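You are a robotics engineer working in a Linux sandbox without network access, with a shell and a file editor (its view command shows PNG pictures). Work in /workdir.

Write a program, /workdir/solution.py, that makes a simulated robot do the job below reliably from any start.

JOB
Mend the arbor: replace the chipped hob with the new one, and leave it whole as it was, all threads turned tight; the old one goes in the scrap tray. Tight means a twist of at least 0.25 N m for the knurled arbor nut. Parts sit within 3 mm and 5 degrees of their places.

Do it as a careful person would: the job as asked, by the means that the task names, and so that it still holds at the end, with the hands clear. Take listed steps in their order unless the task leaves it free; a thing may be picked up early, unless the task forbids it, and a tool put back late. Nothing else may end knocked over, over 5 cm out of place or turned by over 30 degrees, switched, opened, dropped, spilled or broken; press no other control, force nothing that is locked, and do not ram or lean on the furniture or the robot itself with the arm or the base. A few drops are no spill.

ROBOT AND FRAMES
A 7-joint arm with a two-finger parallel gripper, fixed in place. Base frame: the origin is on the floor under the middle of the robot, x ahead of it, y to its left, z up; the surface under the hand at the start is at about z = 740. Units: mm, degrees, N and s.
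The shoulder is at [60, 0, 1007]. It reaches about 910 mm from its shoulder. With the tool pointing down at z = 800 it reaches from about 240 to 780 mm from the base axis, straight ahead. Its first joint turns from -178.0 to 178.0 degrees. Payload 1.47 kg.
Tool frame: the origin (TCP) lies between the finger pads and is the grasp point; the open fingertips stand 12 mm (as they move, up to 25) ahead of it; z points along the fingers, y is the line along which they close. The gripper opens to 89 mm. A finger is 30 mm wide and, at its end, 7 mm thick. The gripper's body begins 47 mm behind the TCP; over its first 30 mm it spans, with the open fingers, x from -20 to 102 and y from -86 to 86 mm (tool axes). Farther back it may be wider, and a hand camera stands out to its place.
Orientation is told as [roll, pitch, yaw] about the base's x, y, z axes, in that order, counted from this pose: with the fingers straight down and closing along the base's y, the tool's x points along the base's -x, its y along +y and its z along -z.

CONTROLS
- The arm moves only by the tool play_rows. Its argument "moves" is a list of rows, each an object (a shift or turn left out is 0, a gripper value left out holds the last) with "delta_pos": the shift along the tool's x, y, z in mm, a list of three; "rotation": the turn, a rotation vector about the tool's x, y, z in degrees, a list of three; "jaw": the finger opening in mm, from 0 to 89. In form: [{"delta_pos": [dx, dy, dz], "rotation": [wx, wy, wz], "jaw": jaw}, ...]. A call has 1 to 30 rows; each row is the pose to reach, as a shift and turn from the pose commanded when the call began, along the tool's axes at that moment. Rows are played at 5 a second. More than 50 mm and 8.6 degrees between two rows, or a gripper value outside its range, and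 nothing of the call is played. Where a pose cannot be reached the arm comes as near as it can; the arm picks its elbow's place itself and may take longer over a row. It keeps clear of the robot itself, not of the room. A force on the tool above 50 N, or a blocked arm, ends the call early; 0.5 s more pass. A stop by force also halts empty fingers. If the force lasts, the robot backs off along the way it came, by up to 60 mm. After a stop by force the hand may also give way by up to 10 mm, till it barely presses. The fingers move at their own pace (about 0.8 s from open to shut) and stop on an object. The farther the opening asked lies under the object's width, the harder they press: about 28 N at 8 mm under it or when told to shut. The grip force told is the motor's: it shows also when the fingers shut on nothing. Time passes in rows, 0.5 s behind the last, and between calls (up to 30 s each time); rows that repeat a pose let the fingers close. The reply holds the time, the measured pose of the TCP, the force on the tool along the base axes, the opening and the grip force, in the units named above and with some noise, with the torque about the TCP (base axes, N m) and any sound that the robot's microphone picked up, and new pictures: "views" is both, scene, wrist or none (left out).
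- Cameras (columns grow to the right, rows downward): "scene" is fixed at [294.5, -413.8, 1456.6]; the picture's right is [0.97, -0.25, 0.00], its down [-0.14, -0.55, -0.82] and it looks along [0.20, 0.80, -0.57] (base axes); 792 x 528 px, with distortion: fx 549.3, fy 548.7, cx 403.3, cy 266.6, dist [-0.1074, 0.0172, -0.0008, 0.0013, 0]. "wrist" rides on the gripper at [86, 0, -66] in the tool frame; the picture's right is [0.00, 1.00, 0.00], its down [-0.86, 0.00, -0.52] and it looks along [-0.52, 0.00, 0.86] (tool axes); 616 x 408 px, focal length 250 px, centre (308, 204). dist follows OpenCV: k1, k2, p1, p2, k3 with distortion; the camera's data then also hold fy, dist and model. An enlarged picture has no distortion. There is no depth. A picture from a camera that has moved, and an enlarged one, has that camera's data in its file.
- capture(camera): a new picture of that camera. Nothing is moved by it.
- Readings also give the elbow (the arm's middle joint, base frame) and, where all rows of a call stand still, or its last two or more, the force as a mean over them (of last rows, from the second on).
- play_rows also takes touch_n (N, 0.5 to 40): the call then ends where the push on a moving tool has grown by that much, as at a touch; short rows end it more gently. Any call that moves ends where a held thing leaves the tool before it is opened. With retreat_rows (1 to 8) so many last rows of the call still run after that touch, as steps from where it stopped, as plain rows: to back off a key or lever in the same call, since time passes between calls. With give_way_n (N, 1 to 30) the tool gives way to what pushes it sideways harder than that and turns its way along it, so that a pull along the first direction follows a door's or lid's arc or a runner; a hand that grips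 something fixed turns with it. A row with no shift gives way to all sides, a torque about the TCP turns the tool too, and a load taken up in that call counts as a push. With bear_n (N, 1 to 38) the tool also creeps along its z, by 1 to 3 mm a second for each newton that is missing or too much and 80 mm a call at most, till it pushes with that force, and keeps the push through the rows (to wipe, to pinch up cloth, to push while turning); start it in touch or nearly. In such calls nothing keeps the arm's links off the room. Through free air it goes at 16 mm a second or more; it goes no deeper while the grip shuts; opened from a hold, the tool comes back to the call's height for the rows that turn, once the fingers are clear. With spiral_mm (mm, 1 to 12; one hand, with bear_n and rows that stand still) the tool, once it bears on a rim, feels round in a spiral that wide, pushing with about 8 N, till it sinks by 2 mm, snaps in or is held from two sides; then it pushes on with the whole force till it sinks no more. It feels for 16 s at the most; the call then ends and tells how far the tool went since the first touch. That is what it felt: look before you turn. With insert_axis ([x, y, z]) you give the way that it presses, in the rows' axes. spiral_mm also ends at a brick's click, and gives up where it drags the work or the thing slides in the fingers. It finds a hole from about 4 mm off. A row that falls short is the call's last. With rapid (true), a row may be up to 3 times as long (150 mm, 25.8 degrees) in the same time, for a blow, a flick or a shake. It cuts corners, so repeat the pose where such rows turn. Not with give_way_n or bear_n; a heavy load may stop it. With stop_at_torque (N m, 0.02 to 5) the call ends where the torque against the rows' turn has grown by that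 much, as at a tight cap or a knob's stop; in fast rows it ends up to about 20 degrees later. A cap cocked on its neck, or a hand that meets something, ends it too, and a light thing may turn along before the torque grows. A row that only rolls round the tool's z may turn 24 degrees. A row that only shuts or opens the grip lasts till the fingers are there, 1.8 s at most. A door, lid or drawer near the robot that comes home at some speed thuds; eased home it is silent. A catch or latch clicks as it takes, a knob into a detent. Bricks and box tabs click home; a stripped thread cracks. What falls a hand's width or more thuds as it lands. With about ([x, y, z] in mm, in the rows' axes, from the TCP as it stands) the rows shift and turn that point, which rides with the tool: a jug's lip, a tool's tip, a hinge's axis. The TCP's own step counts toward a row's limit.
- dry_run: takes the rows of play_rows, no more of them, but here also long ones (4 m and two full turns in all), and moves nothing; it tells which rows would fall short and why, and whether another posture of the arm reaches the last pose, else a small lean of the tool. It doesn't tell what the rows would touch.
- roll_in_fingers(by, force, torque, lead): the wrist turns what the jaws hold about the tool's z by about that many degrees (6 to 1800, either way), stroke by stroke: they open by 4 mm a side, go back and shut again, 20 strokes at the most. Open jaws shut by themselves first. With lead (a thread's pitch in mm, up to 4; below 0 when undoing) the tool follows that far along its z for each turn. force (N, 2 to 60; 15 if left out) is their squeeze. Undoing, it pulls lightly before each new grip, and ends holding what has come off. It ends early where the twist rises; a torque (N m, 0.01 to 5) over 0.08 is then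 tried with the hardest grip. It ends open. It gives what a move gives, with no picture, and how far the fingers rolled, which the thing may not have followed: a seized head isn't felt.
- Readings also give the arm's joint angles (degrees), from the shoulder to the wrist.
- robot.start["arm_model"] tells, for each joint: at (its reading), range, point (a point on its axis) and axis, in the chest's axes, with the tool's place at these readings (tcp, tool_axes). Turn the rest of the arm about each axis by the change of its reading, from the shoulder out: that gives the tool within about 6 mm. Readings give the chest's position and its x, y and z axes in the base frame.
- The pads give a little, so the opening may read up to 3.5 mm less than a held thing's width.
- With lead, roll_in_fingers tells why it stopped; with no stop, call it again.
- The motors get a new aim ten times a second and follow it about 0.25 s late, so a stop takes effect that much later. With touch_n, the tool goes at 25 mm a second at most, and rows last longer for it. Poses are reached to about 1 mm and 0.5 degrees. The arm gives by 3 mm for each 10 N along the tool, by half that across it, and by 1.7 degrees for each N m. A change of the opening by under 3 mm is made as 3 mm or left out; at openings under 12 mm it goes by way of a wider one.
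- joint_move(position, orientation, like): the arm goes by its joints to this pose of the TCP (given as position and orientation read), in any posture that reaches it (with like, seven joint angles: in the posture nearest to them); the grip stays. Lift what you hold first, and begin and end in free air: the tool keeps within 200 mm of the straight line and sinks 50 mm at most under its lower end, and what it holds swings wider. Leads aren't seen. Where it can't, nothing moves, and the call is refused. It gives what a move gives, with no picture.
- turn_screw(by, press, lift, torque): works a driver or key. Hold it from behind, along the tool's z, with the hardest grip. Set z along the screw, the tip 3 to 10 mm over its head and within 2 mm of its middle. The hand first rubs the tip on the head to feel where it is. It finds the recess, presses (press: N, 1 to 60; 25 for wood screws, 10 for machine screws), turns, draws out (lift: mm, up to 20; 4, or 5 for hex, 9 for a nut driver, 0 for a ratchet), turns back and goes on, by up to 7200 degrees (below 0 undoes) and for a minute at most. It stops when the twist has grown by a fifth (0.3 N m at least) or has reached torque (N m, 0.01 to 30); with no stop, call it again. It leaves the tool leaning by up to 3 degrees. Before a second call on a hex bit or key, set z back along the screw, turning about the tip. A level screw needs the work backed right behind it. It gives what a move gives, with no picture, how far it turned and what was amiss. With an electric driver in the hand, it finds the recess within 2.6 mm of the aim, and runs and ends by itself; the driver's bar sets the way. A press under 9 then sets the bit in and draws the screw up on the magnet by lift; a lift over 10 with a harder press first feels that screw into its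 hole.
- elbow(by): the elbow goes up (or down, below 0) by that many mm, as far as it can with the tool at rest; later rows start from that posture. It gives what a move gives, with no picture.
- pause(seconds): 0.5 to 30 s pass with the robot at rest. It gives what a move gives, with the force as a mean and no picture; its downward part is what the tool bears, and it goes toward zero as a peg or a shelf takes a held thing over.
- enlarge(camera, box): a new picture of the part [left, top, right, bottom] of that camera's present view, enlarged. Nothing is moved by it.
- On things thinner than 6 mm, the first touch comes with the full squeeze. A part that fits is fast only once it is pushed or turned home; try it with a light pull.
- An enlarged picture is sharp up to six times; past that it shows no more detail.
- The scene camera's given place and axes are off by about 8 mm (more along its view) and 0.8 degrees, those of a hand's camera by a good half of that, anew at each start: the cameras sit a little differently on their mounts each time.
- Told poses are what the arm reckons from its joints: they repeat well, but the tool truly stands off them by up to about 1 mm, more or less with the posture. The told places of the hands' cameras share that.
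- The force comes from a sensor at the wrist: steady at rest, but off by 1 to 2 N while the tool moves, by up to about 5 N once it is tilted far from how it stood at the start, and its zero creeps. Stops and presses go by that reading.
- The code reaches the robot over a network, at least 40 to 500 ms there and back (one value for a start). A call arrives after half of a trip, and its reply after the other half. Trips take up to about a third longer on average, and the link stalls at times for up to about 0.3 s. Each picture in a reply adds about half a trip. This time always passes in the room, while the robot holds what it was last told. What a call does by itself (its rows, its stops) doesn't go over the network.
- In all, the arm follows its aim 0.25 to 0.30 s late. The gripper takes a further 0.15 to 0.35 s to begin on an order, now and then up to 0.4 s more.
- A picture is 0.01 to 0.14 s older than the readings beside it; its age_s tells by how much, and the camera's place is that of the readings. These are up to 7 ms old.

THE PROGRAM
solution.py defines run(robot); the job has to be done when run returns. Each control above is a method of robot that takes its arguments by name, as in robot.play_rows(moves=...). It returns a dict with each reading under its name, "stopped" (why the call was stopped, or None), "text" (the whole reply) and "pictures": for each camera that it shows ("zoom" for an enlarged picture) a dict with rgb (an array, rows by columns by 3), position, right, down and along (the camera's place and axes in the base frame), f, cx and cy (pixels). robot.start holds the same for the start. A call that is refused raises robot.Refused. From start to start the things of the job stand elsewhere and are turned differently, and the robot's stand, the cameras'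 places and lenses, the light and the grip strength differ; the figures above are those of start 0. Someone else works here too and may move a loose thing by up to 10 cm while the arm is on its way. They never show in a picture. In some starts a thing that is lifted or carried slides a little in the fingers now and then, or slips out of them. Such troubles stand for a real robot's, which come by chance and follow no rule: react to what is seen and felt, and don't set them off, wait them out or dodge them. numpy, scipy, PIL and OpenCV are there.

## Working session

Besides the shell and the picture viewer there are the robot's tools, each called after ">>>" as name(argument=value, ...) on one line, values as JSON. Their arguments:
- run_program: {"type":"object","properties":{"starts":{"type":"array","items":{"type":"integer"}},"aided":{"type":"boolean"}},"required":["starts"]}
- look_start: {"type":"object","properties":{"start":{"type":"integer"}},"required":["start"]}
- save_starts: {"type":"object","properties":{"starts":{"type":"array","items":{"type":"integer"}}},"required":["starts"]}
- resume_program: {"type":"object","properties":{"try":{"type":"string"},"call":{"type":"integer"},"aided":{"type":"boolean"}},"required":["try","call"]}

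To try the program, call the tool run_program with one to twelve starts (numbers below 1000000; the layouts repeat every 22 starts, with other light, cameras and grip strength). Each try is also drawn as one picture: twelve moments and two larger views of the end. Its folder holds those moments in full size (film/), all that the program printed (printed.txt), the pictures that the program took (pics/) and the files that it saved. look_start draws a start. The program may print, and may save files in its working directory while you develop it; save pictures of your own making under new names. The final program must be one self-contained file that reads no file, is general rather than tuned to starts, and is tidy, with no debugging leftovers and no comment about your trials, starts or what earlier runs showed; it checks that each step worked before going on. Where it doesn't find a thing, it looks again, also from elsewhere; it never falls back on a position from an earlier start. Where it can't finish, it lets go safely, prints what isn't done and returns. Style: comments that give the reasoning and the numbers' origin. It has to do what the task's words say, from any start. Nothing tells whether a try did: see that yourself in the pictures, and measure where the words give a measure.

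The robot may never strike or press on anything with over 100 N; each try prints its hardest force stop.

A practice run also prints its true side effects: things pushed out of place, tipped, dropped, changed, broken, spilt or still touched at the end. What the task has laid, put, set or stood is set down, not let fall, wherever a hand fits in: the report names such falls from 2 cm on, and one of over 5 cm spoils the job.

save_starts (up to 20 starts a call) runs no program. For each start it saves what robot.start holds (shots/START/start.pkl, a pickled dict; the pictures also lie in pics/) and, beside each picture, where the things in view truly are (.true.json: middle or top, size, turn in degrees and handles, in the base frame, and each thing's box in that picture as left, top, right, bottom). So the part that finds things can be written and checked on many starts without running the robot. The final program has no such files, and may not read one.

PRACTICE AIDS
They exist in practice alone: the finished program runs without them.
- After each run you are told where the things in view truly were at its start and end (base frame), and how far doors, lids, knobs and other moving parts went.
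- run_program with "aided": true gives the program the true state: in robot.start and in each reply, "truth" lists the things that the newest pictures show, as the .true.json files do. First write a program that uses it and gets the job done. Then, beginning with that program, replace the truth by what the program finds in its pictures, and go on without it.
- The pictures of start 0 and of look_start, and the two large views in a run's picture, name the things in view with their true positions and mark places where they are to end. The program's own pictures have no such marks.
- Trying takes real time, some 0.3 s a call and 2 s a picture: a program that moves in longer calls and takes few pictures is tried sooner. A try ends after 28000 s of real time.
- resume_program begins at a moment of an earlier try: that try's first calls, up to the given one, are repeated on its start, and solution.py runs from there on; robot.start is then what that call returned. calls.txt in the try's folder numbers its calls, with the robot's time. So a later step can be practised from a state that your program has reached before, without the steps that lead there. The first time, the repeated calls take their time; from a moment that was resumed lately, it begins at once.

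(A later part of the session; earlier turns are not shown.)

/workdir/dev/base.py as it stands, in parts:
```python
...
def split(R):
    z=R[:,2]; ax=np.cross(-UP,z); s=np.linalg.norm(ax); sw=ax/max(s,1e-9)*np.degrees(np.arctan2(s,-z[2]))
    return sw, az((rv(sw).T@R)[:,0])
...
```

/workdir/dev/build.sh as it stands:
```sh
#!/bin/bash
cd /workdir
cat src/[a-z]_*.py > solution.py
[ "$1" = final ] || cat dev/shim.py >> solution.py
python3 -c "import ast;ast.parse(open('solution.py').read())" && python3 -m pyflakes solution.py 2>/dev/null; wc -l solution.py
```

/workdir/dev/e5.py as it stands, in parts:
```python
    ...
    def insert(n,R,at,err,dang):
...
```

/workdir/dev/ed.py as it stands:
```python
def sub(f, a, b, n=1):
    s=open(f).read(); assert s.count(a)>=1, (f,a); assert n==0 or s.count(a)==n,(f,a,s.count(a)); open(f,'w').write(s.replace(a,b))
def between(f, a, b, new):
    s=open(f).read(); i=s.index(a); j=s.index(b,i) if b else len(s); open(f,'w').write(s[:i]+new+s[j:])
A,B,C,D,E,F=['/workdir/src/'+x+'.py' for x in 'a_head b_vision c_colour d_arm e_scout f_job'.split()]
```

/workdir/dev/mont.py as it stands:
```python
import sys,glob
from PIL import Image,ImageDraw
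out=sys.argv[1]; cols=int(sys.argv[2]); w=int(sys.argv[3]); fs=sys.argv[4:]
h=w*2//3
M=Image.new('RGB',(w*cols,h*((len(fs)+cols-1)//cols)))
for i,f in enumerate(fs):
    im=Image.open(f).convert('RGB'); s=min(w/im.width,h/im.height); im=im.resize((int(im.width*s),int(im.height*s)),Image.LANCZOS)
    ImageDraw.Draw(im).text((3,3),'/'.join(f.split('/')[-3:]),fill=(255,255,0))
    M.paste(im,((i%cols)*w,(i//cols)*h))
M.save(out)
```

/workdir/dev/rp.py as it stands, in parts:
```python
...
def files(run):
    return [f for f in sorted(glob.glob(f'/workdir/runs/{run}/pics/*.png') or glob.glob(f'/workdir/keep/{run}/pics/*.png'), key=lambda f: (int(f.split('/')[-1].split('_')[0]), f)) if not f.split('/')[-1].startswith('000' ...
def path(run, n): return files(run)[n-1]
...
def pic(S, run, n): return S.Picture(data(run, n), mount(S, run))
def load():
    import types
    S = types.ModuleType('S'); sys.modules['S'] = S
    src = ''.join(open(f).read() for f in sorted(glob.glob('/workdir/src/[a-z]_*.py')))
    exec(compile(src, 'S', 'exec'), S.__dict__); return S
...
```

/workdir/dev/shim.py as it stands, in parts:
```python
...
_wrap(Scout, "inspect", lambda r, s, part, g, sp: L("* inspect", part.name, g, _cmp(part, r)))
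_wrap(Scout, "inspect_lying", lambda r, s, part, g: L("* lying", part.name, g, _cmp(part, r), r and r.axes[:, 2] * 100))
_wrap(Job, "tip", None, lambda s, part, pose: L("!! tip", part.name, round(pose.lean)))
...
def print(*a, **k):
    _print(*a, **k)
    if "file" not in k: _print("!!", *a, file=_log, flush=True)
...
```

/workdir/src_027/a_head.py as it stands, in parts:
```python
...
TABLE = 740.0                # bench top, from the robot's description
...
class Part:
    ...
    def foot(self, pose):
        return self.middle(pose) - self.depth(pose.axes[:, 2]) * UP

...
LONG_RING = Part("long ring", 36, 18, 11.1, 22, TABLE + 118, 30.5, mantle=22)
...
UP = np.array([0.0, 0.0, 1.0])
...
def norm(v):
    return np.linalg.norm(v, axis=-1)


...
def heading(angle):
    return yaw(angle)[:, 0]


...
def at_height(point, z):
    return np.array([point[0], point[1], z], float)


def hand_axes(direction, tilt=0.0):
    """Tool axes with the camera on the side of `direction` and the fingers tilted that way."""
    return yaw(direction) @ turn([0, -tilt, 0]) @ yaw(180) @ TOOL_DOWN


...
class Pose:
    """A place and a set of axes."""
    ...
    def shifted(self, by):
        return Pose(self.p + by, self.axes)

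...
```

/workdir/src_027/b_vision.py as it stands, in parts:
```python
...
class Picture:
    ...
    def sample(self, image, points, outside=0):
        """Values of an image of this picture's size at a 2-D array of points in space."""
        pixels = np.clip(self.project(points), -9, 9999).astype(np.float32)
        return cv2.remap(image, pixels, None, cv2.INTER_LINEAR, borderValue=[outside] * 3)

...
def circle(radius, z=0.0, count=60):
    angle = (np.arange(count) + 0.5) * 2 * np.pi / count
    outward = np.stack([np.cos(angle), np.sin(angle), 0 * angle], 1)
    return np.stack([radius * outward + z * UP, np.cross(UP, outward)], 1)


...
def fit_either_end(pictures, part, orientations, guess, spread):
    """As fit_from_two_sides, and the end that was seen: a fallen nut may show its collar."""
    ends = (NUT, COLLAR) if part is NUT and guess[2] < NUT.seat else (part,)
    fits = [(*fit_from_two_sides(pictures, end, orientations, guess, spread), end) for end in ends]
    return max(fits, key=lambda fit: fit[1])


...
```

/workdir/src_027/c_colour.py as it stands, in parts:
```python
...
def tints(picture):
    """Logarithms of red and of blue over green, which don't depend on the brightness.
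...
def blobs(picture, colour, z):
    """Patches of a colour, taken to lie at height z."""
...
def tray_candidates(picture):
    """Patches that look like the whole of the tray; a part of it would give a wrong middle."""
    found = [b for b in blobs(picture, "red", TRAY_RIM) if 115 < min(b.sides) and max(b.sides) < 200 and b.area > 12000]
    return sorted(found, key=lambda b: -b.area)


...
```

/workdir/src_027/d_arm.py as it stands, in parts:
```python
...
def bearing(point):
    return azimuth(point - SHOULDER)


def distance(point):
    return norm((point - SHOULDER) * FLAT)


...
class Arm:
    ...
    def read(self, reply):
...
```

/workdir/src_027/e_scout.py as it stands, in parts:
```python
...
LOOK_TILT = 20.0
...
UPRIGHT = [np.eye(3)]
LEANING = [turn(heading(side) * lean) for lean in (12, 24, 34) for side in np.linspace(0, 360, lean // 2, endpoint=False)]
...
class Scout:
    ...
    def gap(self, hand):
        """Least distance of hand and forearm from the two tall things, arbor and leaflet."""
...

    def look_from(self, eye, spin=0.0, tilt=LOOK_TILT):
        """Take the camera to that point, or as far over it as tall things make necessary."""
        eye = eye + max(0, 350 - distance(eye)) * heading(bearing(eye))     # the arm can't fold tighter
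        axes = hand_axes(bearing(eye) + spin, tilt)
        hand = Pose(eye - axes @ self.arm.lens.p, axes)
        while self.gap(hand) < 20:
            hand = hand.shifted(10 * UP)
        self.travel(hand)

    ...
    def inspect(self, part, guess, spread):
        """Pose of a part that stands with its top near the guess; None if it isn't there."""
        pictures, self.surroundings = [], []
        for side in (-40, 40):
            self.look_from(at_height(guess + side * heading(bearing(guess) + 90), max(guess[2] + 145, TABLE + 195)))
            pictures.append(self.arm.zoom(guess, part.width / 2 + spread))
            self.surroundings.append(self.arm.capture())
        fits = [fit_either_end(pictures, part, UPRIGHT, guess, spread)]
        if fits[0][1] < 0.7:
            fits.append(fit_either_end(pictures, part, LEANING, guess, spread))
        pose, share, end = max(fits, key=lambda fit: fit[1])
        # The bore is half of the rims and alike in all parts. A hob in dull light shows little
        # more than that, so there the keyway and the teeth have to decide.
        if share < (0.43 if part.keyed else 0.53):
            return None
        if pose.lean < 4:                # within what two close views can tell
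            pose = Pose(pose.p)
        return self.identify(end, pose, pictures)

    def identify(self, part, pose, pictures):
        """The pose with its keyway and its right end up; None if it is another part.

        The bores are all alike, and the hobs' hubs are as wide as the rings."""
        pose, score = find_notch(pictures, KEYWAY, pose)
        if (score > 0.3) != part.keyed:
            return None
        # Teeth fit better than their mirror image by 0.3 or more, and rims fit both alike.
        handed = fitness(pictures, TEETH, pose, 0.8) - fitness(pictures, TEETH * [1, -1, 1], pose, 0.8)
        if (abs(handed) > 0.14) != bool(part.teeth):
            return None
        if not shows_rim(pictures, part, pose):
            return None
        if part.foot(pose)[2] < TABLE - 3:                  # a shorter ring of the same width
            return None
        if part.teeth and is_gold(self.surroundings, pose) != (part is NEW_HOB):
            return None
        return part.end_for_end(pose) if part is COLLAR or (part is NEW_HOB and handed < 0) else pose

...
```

```bash
cd /workdir; python3 dev/mont.py /tmp/m.png 2 616 $(python3 dev/rp.py 028_start116:35 028_start116:36 028_start116:37 028_start116:38); cat src/c_colour.py
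```

```text
# ---------------------------------------------------------------- maps of the bench

FINGERTIP_ROW = 232          # from this row down, the hand camera's picture shows the fingers
CELL = 4.0
CELLS = np.stack(np.meshgrid(np.arange(-300, 1100, CELL), np.arange(-1000, 1000, CELL), [0.0], indexing="ij"), -1)[:, :, 0]


def tints(picture):
    """Logarithms of red and of blue over green, which don't depend on the brightness.

    They are counted from those of the green bench top, to cancel the light's cast. Warmer
    or colder light trades red for blue but leaves the bench's sum of the two near -0.3;
    wood, wall and gold can have such a sum as well, but are always redder."""
    smooth = cv2.GaussianBlur(picture.log, (0, 0), 0.8)
    tint = smooth[..., [0, 2]] - smooth[..., [1]]
    greenish = tint[(tint.sum(2) < -0.12) & (tint[..., 1] < 0.05) & (smooth.mean(2) > 3.5)]
    if len(greenish) < 100:
        return np.ascontiguousarray(tint + 0.15)
    bench = np.median(greenish[np.argsort(greenish[:, 0])[:8000]], 0)
    for _ in range(3):                   # from the bench's least red pixels on to its usual ones
        away = norm(greenish - bench)
        bench = np.median(greenish[away < away.min() + 0.08], 0)
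    return np.ascontiguousarray(tint - bench)


def colour_map(picture, colour, z):
    """Which cells of the level plane at height z show that colour."""
    red, blue = np.moveaxis(tints(picture), 2, 0)
    brightness = picture.log.mean(2)
    mask = {"green": (np.abs(red) < 0.14) & (np.abs(blue) < 0.15),
            "white": (np.abs(red - 0.2) < 0.1) & (np.abs(blue - 0.05) < 0.15) & (brightness > 4.5),
            "gold": (blue < -0.2) & (red < 0.75),
            "blue": (blue > 0.27) & (red < 0.15),
            "red": (red > 0.75) & (blue > -0.1)}[colour] & (brightness > 3.2)
    return picture.sample(mask.astype(np.float32), CELLS + z * UP) > 0.5


def ground_map(picture, part, pose):
    """Which cells show the colour of what the part stands on: bench, board, plate or tray."""
    foot = part.foot(pose)
    tint = picture.sample(tints(picture), CELLS + foot[2] * UP)
    around = np.abs(norm((CELLS - foot) * FLAT) - part.width / 2 - 9) < 5
    return norm(tint - np.median(tint[around], 0)) < 0.15


def is_gold(pictures, pose):
    """Whether this face belongs to the new hob, by its coating. Counted from red towards
    yellow, its hue is about 48 degrees, and the old hob's brown 10. White glints are left out."""
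    top = NEW_HOB.middle(pose) + NEW_HOB.height / 2 * UP
    points = top + np.array([circle(radius)[:, 0] for radius in (13, 15, 17)])
    tint = np.concatenate([picture.sample(tints(picture), points) for picture in pictures])
    light = np.concatenate([picture.sample(picture.log, points).max(2) for picture in pictures])
    red, blue = np.median(tint[light <= np.percentile(light, 70)], 0)
    return blue < -0.12 and azimuth([red, -blue]) > 28


def disc(diameter):
    return cv2.getStructuringElement(cv2.MORPH_ELLIPSE, (int(diameter / CELL) | 1,) * 2)


def tidied(mask, holes, specks):
    mask = cv2.morphologyEx(mask.astype(np.uint8), cv2.MORPH_CLOSE, disc(holes))
    return cv2.morphologyEx(mask, cv2.MORPH_OPEN, disc(specks))


def room_map(mask):
    """For each cell, how far it is to the nearest one outside the mask; specks don't count."""
    return np.minimum(cv2.distanceTransform(tidied(mask, 12, 0), cv2.DIST_L2, 5), 1000) * CELL


def hull(mask):
    """The largest patch of a mask, with its holes and bays filled in."""
    outlines, _ = cv2.findContours(tidied(mask, 20, 40), cv2.RETR_EXTERNAL, cv2.CHAIN_APPROX_SIMPLE)
    return cv2.fillConvexPoly(np.zeros(mask.shape, np.uint8), cv2.convexHull(max(outlines, key=cv2.contourArea)), 1) > 0


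def islands(mask, least, most):
    """The patches of a mask whose area lies between the two."""
    _, labels, stats, _ = cv2.connectedComponentsWithStats(tidied(mask, 0, 12))
    areas = stats[:, cv2.CC_STAT_AREA] * CELL ** 2
    return ((least < areas) & (areas < most))[labels]


def map_values(values, points):
    index = np.clip(np.rint((points - CELLS[0, 0])[..., :2] / CELL).astype(int), 0, np.array(values.shape) - 1)
    return values[index[..., 0], index[..., 1]]


@dataclass
class Blob:
    pose: Pose               # of the smallest rectangle round it
    sides: np.ndarray
    area: float
    on_bench: float          # share of green in its surroundings

    def holds(self, point, margin):
        return (np.abs(self.pose.inverse() @ point)[:2] < self.sides / 2 - margin).all()


def blobs(picture, colour, z):
    """Patches of a colour, taken to lie at height z."""
    green = colour_map(picture, "green", z)
    count, labels = cv2.connectedComponents(tidied(colour_map(picture, colour, z), 12, 12))
    found = []
    for label in range(1, count):
        patch = (labels == label).astype(np.uint8)
        centre, sides, angle = cv2.minAreaRect(CELLS[patch > 0][:, :2].astype(np.float32))
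        around = cv2.dilate(patch, disc(80)) > cv2.dilate(patch, disc(24))
        found.append(Blob(Pose(at_height(centre, z), yaw(angle)), np.array(sides) + CELL, patch.sum() * CELL ** 2,
                          green[around].mean() if around.any() else 0))
    return found


def arbor_candidates(picture):
    """Places that look like the arbor's foot plate, the likeliest first.

    The leaflet's blue drawing lies on white, and blue furniture beyond the bench."""
    found = [b for b in blobs(picture, "blue", BASE_TOP)
             if 5000 < b.area and max(b.sides) < 300 and b.on_bench > 0.3 and 300 < norm(b.pose.p[:2]) < 900]
    return [b.pose.p for b in sorted(found, key=lambda b: -b.area * b.on_bench)]


def tray_candidates(picture):
    """Patches that look like the whole of the tray; a part of it would give a wrong middle."""
    found = [b for b in blobs(picture, "red", TRAY_RIM) if 115 < min(b.sides) and max(b.sides) < 200 and b.area > 12000]
    return sorted(found, key=lambda b: -b.area)


def fitting_colour(picture, part):
    """For each cell, how well its colour suits the part. The tray's corners are round, but red."""
    z = TABLE + 0.8 * part.height
    fitting = colour_map(picture, "gold", z) if part is NEW_HOB else ~colour_map(picture, "red", z)
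    return 0.1 + cv2.blur(fitting.astype(np.float32), (9, 9)) ** 2


def ring_candidates(picture, part, near):
    """Places round that one which show the rims of the part standing, each with a rating."""
    steps = span(420, 1.5)
    places = at_height(near, TABLE + part.height + 3) + grid(steps, steps, [0])
    bore, rim = (np.maximum(picture.match(circle(radius, count=24), np.eye(3), places, 1.0), 0)
                 for radius in (part.bore + CHAMFER / 2, part.face - CHAMFER / 2))
    strength = (bore * (bore if part.teeth else rim)).reshape(len(steps), -1)
    peaks = (strength == cv2.dilate(strength, np.ones((21, 21)))) & (strength > 0.06)
    return zip(places[peaks.ravel()], strength[peaks])


def lump_candidates(picture, part):
    """Places of things about the part's size, however they lie, each with a rating.

    Round such a thing strong edges run in all directions; along a border they run in one.
    The bench's mottling and the board's grain stay under a slope of 0.09 to the pixel."""
    z = TABLE + 0.8 * part.height
    edges, size = doubled_slopes(picture.log)
    edges = edges / (size[..., None] + 0.09 ** 2)
    edges *= norm(edges)[..., None]
    edges[FINGERTIP_ROW:] = 0
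    blur = part.width / 3 * picture.focal[0] / (picture.camera.p[2] - z)
    roundness = cv2.GaussianBlur(norm(edges), (0, 0), blur) - norm(cv2.GaussianBlur(edges, (0, 0), blur))
    strength = picture.sample(roundness, CELLS + z * UP)
    peaks = (strength == cv2.dilate(strength, disc(1.2 * part.width))) & (strength > 0.02)
    return zip(CELLS[peaks] + z * UP, strength[peaks])
```

View /tmp/m.png

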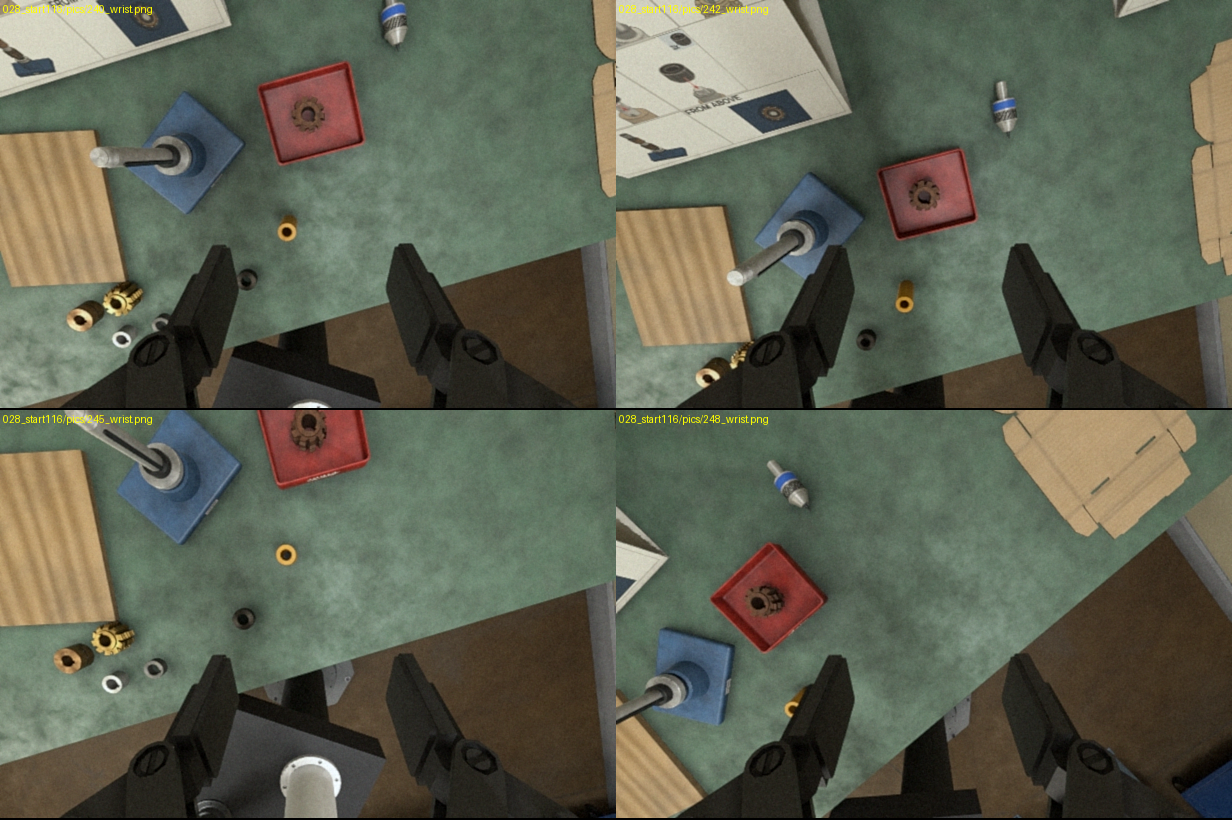

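```bash
cd /workdir; cat > /tmp/t.py <<'E'
import sys,glob,re; sys.path.insert(0,'dev')
import rp, numpy as np, cv2
S=rp.load(); np.set_printoptions(precision=2,suppress=True,linewidth=200)
for f in sorted(glob.glob('runs/02[078]*/log.txt')):
    run=f.split('/')[1]
    if not rp.files(run): continue
    L=open(f).read().split('\n')
    out=[]
    for i,l in enumerate(L):
        if not l.startswith('* tray'): continue
        c=np.array(re.search(r'\[([^\]]*)\]',l)[1].split(),float)
        j=i-1; ks=[]
        while L[j].startswith('  .') and ('look_from' in L[j] or 'capture' in L[j] or 'straighten' in L[j]):
            if 'capture' in L[j]: ks.append(int(L[j].split('pic')[-1]))
            j-=1
        ks=ks[::-1]
        p=rp.pic(S,run,ks[0])
        pts=S.at_height(c,744)+np.array([S.circle(r)[:,0] for r in (40,44)])
        t=p.sample(S.tints(p),pts).reshape(-1,2)
        out.append(f"{len(ks)} {[len(S.tray_candidates(rp.pic(S,run,k))) for k in ks]} r{np.percentile(t[:,0],[10,50])} b{np.percentile(t[:,1],[10,50])} {[(b.sides.astype(int).tolist(),int(b.area/1000)) for b in S.blobs(p,'red',770) if b.area>2000 and S.norm(b.pose.p-c)<120]}")
    print(run,' | '.join(out))
E
python3 /tmp/t.py
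```

```text
020_start100 1 [1] r[0.7  0.77] b[0.06 0.09] [([157, 132], 13)] | 4 [0, 0, 0, 1] r[0.53 0.62] b[0.09 0.11] []
020_start101 1 [1] r[0.73 0.8 ] b[0.05 0.08] [([131, 157], 15)] | 4 [0, 0, 0, 1] r[0.57 0.64] b[0.09 0.11] [([163, 88], 2)]
020_start102 1 [1] r[0.85 0.9 ] b[0.03 0.06] [([133, 158], 17)] | 4 [0, 0, 0, 1] r[0.56 0.66] b[0.1  0.11] []
020_start103 2 [0, 1] r[0.   0.87] b[0.   0.03] [([161, 96], 11)] | 4 [0, 0, 0, 1] r[0.5  0.61] b[0.1  0.11] []
020_start104 1 [0] r[0.7  0.76] b[0.06 0.09] [([152, 136], 10)] | 4 [0, 0, 0, 1] r[0.6  0.68] b[0.09 0.1 ] []
020_start105 
020_start106 3 [0, 0, 1] r[0.66 0.72] b[0.07 0.1 ] [([130, 155], 9)] | 4 [0, 0, 0, 1] r[0.54 0.65] b[0.1  0.11] []
020_start107 3 [0, 0, 1] r[0.65 0.71] b[0.07 0.1 ] [([130, 157], 9)] | 4 [0, 0, 0, 1] r[0.62 0.68] b[0.09 0.1 ] [([182, 97], 2)] | 4 [0, 0, 0, 1] r[0.57 0.63] b[0.11 0.11] []
020_start108 3 [0, 0, 1] r[0.65 0.72] b[0.07 0.1 ] [([131, 157], 10)] | 4 [0, 0, 0, 1] r[0.61 0.67] b[0.1  0.11] [([97, 188], 2)]
020_start109 1 [1] r[0.87 0.93] b[0.02 0.05] [([140, 155], 18)] | 4 [0, 0, 0, 1] r[0.64 0.73] b[0.09 0.11] [([130, 151], 6)]
020_start110 1 [0] r[0.7  0.78] b[0.06 0.1 ] [([130, 157], 11)] | 3 [0, 0, 1] r[0.55 0.63] b[0.09 0.11] [([186, 100], 2)]
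020_start111 4 [0, 0, 0, 1] r[0.67 0.73] b[0.06 0.09] [([160, 130], 11)] | 4 [0, 0, 0, 1] r[0.6  0.65] b[0.1  0.11] [([166, 89], 2)]
027_start105 1 [1] r[0.73 0.82] b[0.04 0.08] [([131, 159], 16)] | 4 [0, 0, 0, 1] r[0.56 0.63] b[0.1  0.12] [([93, 182], 2)]
027_start2005 1 [1] r[0.87 0.94] b[0.02 0.06] [([130, 161], 19)] | 4 [0, 0, 0, 1] r[0.55 0.62] b[0.1  0.11] [([167, 85], 2)]
027_start2018 1 [1] r[0.71 0.77] b[0.08 0.1 ] [([152, 136], 13)] | 4 [0, 0, 0, 1] r[0.59 0.69] b[0.1  0.11] [([155, 60], 2)]
027_start2043 3 [0, 0, 1] r[0.66 0.73] b[0.07 0.1 ] [([131, 156], 10)] | 4 [0, 0, 0, 1] r[0.58 0.65] b[0.1  0.12] []
027_start2047 1 [1] r[0.69 0.78] b[0.06 0.09] [([160, 131], 15)] | 4 [0, 0, 0, 1] r[0.59 0.68] b[0.1  0.11] []
027_start2068 3 [0, 0, 1] r[0.65 0.72] b[0.07 0.1 ] [([128, 156], 9)] | 4 [0, 0, 0, 1] r[0.51 0.63] b[0.09 0.11] [([129, 148], 3)]
027_start2074 1 [1] r[0.7  0.78] b[0.05 0.09] [([130, 158], 14)] | 4 [0, 0, 0, 1] r[0.56 0.67] b[0.09 0.1 ] [([130, 147], 2)]
027_start2081 1 [1] r[0.75 0.82] b[0.05 0.08] [([132, 158], 17)] | 4 [0, 0, 0, 1] r[0.62 0.68] b[0.1  0.11] [([130, 148], 3)]
027_start2086 3 [0, 0, 1] r[0.65 0.72] b[0.07 0.1 ] [([130, 156], 9)] | 4 [0, 0, 0, 1] r[0.53 0.66] b[0.1  0.11] []
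027_start2091 1 [1] r[0.69 0.76] b[0.07 0.1 ] [([158, 131], 13)] | 4 [0, 0, 0, 1] r[0.59 0.66] b[0.1  0.11] []
027_start2094 1 [1] r[0.67 0.75] b[0.07 0.1 ] [([158, 130], 12)] | 4 [0, 0, 0, 1] r[0.55 0.66] b[0.1  0.11] []
027_start2102 3 [0, 0, 1] r[0.63 0.71] b[0.05 0.08] [([155, 131], 11)] | 4 [0, 0, 0, 1] r[0.54 0.64] b[0.09 0.1 ] []
028_start112 1 [1] r[0.71 0.79] b[0.06 0.09] [([158, 134], 14)] | 4 [0, 0, 0, 1] r[0.6  0.69] b[0.09 0.1 ] [([150, 121], 2)]
028_start113 1 [1] r[0.8  0.85] b[0.01 0.05] [([132, 166], 20)] | 4 [0, 0, 0, 1] r[0.51 0.58] b[0.08 0.1 ] [([124, 148], 2)]
028_start114 1 [1] r[0.7  0.78] b[0.06 0.09] [([157, 130], 14)] | 4 [0, 0, 0, 1] r[0.55 0.67] b[0.09 0.11] [([136, 59], 2)]
028_start115 4 [0, 0, 0, 1] r[0.   0.86] b[0.   0.03] [([97, 161], 11)] | 4 [0, 0, 0, 1] r[0.62 0.67] b[0.09 0.1 ] [([183, 98], 2)]
028_start116 1 [1] r[0.7  0.78] b[0.06 0.09] [([130, 158], 14)] | 4 [0, 0, 0, 1] r[0.57 0.67] b[0.08 0.11] [([184, 94], 2)]
028_start117 2 [0, 1] r[0. 0.] b[0. 0.] [([64, 162], 7)] | 4 [0, 0, 0, 1] r[0.57 0.67] b[0.08 0.11] [([130, 149], 4)]
028_start118 1 [1] r[0.68 0.77] b[0.07 0.1 ] [([156, 128], 13)] | 4 [0, 0, 0, 1] r[0.57 0.7 ] b[0.09 0.11] [([148, 112], 4)]
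028_start119 1 [1] r[0.89 0.96] b[0.02 0.04] [([128, 159], 17)] | 4 [0, 0, 0, 1] r[0.61 0.7 ] b[0.09 0.11] [([127, 149], 5)]
028_start120 1 [1] r[0.77 0.84] b[0.04 0.07] [([135, 159], 18)] | 4 [0, 0, 0, 1] r[0.55 0.65] b[0.09 0.11] []
028_start121 1 [1] r[0.75 0.82] b[0.05 0.08] [([132, 158], 17)] | 4 [0, 0, 0, 1] r[0.56 0.67] b[0.06 0.1 ] [([127, 149], 2)]
028_start123 1 [1] r[0.72 0.79] b[0.04 0.08] [([131, 156], 15)] | 4 [0, 0, 0, 1] r[0.59 0.64] b[0.09 0.11] [([168, 89], 2)]
028_start125 2 [0, 1] r[0.   0.89] b[0.   0.01] [([170, 86], 10)] | 4 [0, 0, 0, 1] r[0.57 0.67] b[0.09 0.11] [([151, 127], 2)]
```

```bash
cd /workdir; cp -r src src_028; cd dev; python3 - <<'E'
from ed import *
sub(C,'''            "red": (red > 0.75) & (blue > -0.1)}[colour] & (brightness > 3.2)
''','''            # From straight above, a sheen makes the tray's floor paler and bluer.
            "red": (red > 0.42) & (blue > -0.1) & (red + 2 * blue > 0.58)}[colour] & (brightness > 3.2)
''')
sub(E,'''    def look_from(self, eye, spin=0.0, tilt=LOOK_TILT):
        """Take the camera to that point, or as far over it as tall things make necessary."""
        eye = eye + max(0, 350 - distance(eye)) * heading(bearing(eye))     # the arm can't fold tighter
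        axes = hand_axes(bearing(eye) + spin, tilt)
        hand = Pose(eye - axes @ self.arm.lens.p, axes)
''','''    def viewpoint(self, eye, spin=0.0, tilt=LOOK_TILT):
        """The hand's pose with the camera at that point."""
        eye = eye + max(0, 350 - distance(eye)) * heading(bearing(eye))     # the arm can't fold tighter
        axes = hand_axes(bearing(eye) + spin, tilt)
        return Pose(eye - axes @ self.arm.lens.p, axes)

    def look_from(self, eye, spin=0.0, tilt=LOOK_TILT):
        """Take the camera to that point, or as far over it as tall things make necessary."""
        hand = self.viewpoint(eye, spin, tilt)
''')
sub(E,'''        pictures, self.surroundings = [], []
        for side in (-40, 40):
            self.look_from(at_height(guess + side * heading(bearing(guess) + 90), max(guess[2] + 145, TABLE + 195)))
''','''        over, across = at_height(guess, max(guess[2] + 145, TABLE + 195)), heading(bearing(guess) + 90)
        # Beside a tall thing the two views give way sideways: from higher up, depth shows badly.
        pairs = [over + np.outer([shift - 40, shift + 40], across) for shift in (0, 20, -20, 40, -40)]
        pictures, self.surroundings = [], []
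        for eye in max(pairs, key=lambda pair: min(self.gap(self.viewpoint(eye)) >= 20 for eye in pair)):
            self.look_from(eye)
''')
sub(E,'''        fits = [fit_either_end(pictures, part, UPRIGHT, guess, spread)]
        if fits[0][1] < 0.7:
            fits.append(fit_either_end(pictures, part, LEANING, guess, spread))
        pose, share, end = max(fits, key=lambda fit: fit[1])
''','''        pose, share, end = fit_either_end(pictures, part, UPRIGHT, guess, spread)
        if share < 0.7:
            leaning = fit_either_end(pictures, part, LEANING, guess, spread)
            if leaning[1] > share + 0.05:                   # more than its freedom alone gains it
                pose, share, end = leaning
''')
sub(E,'''        if part.foot(pose)[2] < TABLE - 3:                  # a shorter ring of the same width
            return None
''','''        sunk = max(TABLE - part.foot(pose)[2], 0)
        if sunk > (3.5 if part is LONG_RING else 6):        # the medium ring is like it, but 6 shorter
            return None
        pose = pose.shifted(sunk * UP)
''')
E
sed -i 's/lambda r, s, part, g: L("\* lying"/lambda r, s, part, g, **k: L("* lying"/' shim.py; cd ..; dev/build.sh; python3 /tmp/t.py | cut -c1-190
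```

```text
1746 solution.py
020_start100 1 [1] r[0.7  0.77] b[0.06 0.09] [([160, 135], 20)] | 4 [1, 1, 1, 1] r[0.53 0.62] b[0.09 0.11] [([154, 135], 17)]
020_start101 1 [1] r[0.73 0.8 ] b[0.05 0.08] [([135, 160], 20)] | 4 [1, 1, 1, 1] r[0.57 0.64] b[0.09 0.11] [([134, 154], 17)]
020_start102 1 [1] r[0.85 0.9 ] b[0.03 0.06] [([133, 159], 18)] | 4 [1, 1, 0, 1] r[0.56 0.66] b[0.1  0.11] [([133, 154], 17)]
020_start103 2 [0, 1] r[0.   0.87] b[0.   0.03] [([164, 96], 11)] | 4 [1, 1, 1, 1] r[0.5  0.61] b[0.1  0.11] [([153, 133], 17)]
020_start104 1 [1] r[0.7  0.76] b[0.06 0.09] [([137, 158], 20)] | 4 [1, 1, 0, 1] r[0.6  0.68] b[0.09 0.1 ] [([134, 155], 17)]
020_start105 
020_start106 3 [1, 1, 1] r[0.66 0.72] b[0.07 0.1 ] [([134, 158], 20)] | 4 [1, 1, 1, 1] r[0.54 0.65] b[0.1  0.11] [([134, 154], 17)]
020_start107 3 [1, 1, 1] r[0.65 0.71] b[0.07 0.1 ] [([133, 160], 20)] | 4 [1, 1, 1, 1] r[0.62 0.68] b[0.09 0.1 ] [([133, 153], 19)] | 4 [1, 1, 0, 1] r[0.57 0.63] b[0.11 0.11] [([134, 153], 1
020_start108 3 [1, 1, 1] r[0.65 0.72] b[0.07 0.1 ] [([135, 161], 20)] | 4 [1, 1, 0, 1] r[0.61 0.67] b[0.1  0.11] [([134, 154], 17)]
020_start109 1 [1] r[0.87 0.93] b[0.02 0.05] [([143, 157], 19)] | 4 [1, 1, 0, 1] r[0.64 0.73] b[0.09 0.11] [([134, 153], 17)]
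020_start110 1 [1] r[0.7  0.78] b[0.06 0.1 ] [([134, 160], 20)] | 3 [1, 1, 1] r[0.55 0.63] b[0.09 0.11] [([134, 154], 17)]
020_start111 4 [1, 1, 0, 1] r[0.67 0.73] b[0.06 0.09] [([162, 133], 20)] | 4 [1, 1, 1, 1] r[0.6  0.65] b[0.1  0.11] [([154, 133], 17)]
027_start105 1 [1] r[0.73 0.82] b[0.04 0.08] [([134, 162], 20)] | 4 [1, 1, 1, 1] r[0.56 0.63] b[0.1  0.12] [([133, 154], 17)]
027_start2005 1 [1] r[0.87 0.94] b[0.02 0.06] [([134, 164], 20)] | 4 [1, 1, 1, 1] r[0.55 0.62] b[0.1  0.11] [([134, 153], 17)]
027_start2018 1 [1] r[0.71 0.77] b[0.08 0.1 ] [([138, 159], 20)] | 4 [1, 1, 0, 1] r[0.59 0.69] b[0.1  0.11] [([152, 136], 17)]
027_start2043 3 [1, 1, 1] r[0.66 0.73] b[0.07 0.1 ] [([135, 160], 20)] | 4 [1, 1, 0, 1] r[0.58 0.65] b[0.1  0.12] [([134, 153], 17)]
027_start2047 1 [1] r[0.69 0.78] b[0.06 0.09] [([163, 135], 20)] | 4 [1, 1, 1, 1] r[0.59 0.68] b[0.1  0.11] [([154, 134], 17)]
027_start2068 3 [1, 0, 1] r[0.65 0.72] b[0.07 0.1 ] [([134, 159], 19)] | 4 [1, 1, 1, 1] r[0.51 0.63] b[0.09 0.11] [([135, 153], 17)]
027_start2074 1 [1] r[0.7  0.78] b[0.05 0.09] [([133, 161], 20)] | 4 [1, 1, 0, 1] r[0.56 0.67] b[0.09 0.1 ] [([133, 154], 17)]
027_start2081 1 [1] r[0.75 0.82] b[0.05 0.08] [([134, 161], 20)] | 4 [1, 1, 1, 1] r[0.62 0.68] b[0.1  0.11] [([133, 153], 17)]
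027_start2086 3 [1, 1, 1] r[0.65 0.72] b[0.07 0.1 ] [([134, 158], 19)] | 4 [1, 1, 1, 1] r[0.53 0.66] b[0.1  0.11] [([134, 153], 17)]
027_start2091 1 [1] r[0.69 0.76] b[0.07 0.1 ] [([162, 134], 20)] | 4 [1, 1, 0, 1] r[0.59 0.66] b[0.1  0.11] [([154, 133], 17)]
027_start2094 1 [1] r[0.67 0.75] b[0.07 0.1 ] [([162, 134], 20)] | 4 [1, 1, 1, 1] r[0.55 0.66] b[0.1  0.11] [([153, 133], 17)]
027_start2102 3 [1, 1, 1] r[0.63 0.71] b[0.05 0.08] [([159, 134], 20)] | 4 [1, 1, 1, 1] r[0.54 0.64] b[0.09 0.1 ] [([153, 133], 17)]
028_start112 1 [1] r[0.71 0.79] b[0.06 0.09] [([161, 135], 20)] | 4 [1, 1, 0, 1] r[0.6  0.69] b[0.09 0.1 ] [([153, 134], 17)]
028_start113 1 [1] r[0.8  0.85] b[0.01 0.05] [([134, 167], 20)] | 4 [1, 1, 1, 1] r[0.51 0.58] b[0.08 0.1 ] [([133, 153], 17)]
028_start114 1 [1] r[0.7  0.78] b[0.06 0.09] [([161, 133], 20)] | 4 [1, 1, 0, 1] r[0.55 0.67] b[0.09 0.11] [([153, 134], 17)]
028_start115 4 [0, 1, 0, 1] r[0.   0.86] b[0.   0.03] [([97, 164], 11)] | 4 [1, 1, 0, 1] r[0.62 0.67] b[0.09 0.1 ] [([134, 153], 17)]
028_start116 1 [1] r[0.7  0.78] b[0.06 0.09] [([134, 161], 20)] | 4 [1, 1, 0, 1] r[0.57 0.67] b[0.08 0.11] [([134, 153], 17)]
028_start117 2 [0, 1] r[0. 0.] b[0. 0.] [([64, 162], 7)] | 4 [1, 1, 0, 1] r[0.57 0.67] b[0.08 0.11] [([134, 153], 17)]
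028_start118 1 [1] r[0.68 0.77] b[0.07 0.1 ] [([158, 133], 19)] | 4 [1, 1, 0, 1] r[0.57 0.7 ] b[0.09 0.11] [([153, 134], 16)]
028_start119 1 [1] r[0.89 0.96] b[0.02 0.04] [([128, 159], 18)] | 4 [1, 1, 0, 1] r[0.61 0.7 ] b[0.09 0.11] [([134, 153], 17)]
028_start120 1 [1] r[0.77 0.84] b[0.04 0.07] [([137, 162], 20)] | 4 [1, 1, 0, 1] r[0.55 0.65] b[0.09 0.11] [([134, 153], 17)]
028_start121 1 [1] r[0.75 0.82] b[0.05 0.08] [([135, 161], 20)] | 4 [1, 1, 0, 1] r[0.56 0.67] b[0.06 0.1 ] [([134, 154], 17)]
028_start123 1 [1] r[0.72 0.79] b[0.04 0.08] [([134, 160], 20)] | 4 [1, 1, 1, 1] r[0.59 0.64] b[0.09 0.11] [([134, 153], 17)]
028_start125 2 [0, 1] r[0.   0.89] b[0.   0.01] [([173, 86], 10)] | 4 [1, 1, 0, 1] r[0.57 0.67] b[0.09 0.11] [([154, 134], 17)]
```

```bash
cd /workdir; cat > /tmp/t2.py <<'E'
import sys,glob,re; sys.path.insert(0,'dev')
import rp, numpy as np, cv2
S=rp.load(); np.set_printoptions(precision=0,suppress=True,linewidth=200)
ob=[]
for f in sorted(glob.glob('runs/02[078]*/log.txt')):
    run=f.split('/')[1]
    if not rp.files(run): continue
    L=open(f).read().split('\n')
    cs=[np.array(re.search(r'\[([^\]]*)\]',l)[1].split(),float) for l in L if l.startswith('* tray')]
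    if not cs: continue
    for i,l in enumerate(L):
        if 'capture' in l and float(re.search(r'p\[([^\]]*)\]',L[i-1])[1].split()[2] if 'p[' in L[i-1] else 0)>1050:
            k=int(l.split('pic')[-1]); p=rp.pic(S,run,k)
            for b in S.blobs(p,'red',770):
                if b.area>5000 and S.norm(b.pose.p-cs[0])>70: print(run,k,b.pose.p,b.sides,b.area,round(b.on_bench,2))
            for b in S.tray_candidates(p):
                if S.norm(b.pose.p-cs[0])<70: ob.append((b.on_bench,S.norm(b.pose.p-cs[0])))
print(np.percentile(ob,[0,5,50,95,100],axis=0)*[100,1])
E
python3 /tmp/t2.py | tail -30
```

```text
027_start2094 63 [ 620. -252.  770.] [152.  84.] 6464.0 0.57
028_start125 152 [ 367. -574.  770.] [ 75. 140.] 6288.0 0.45
[[ 57.   0.]
 [ 65.   0.]
 [ 96.   3.]
 [100.  10.]
 [100.  14.]]
```

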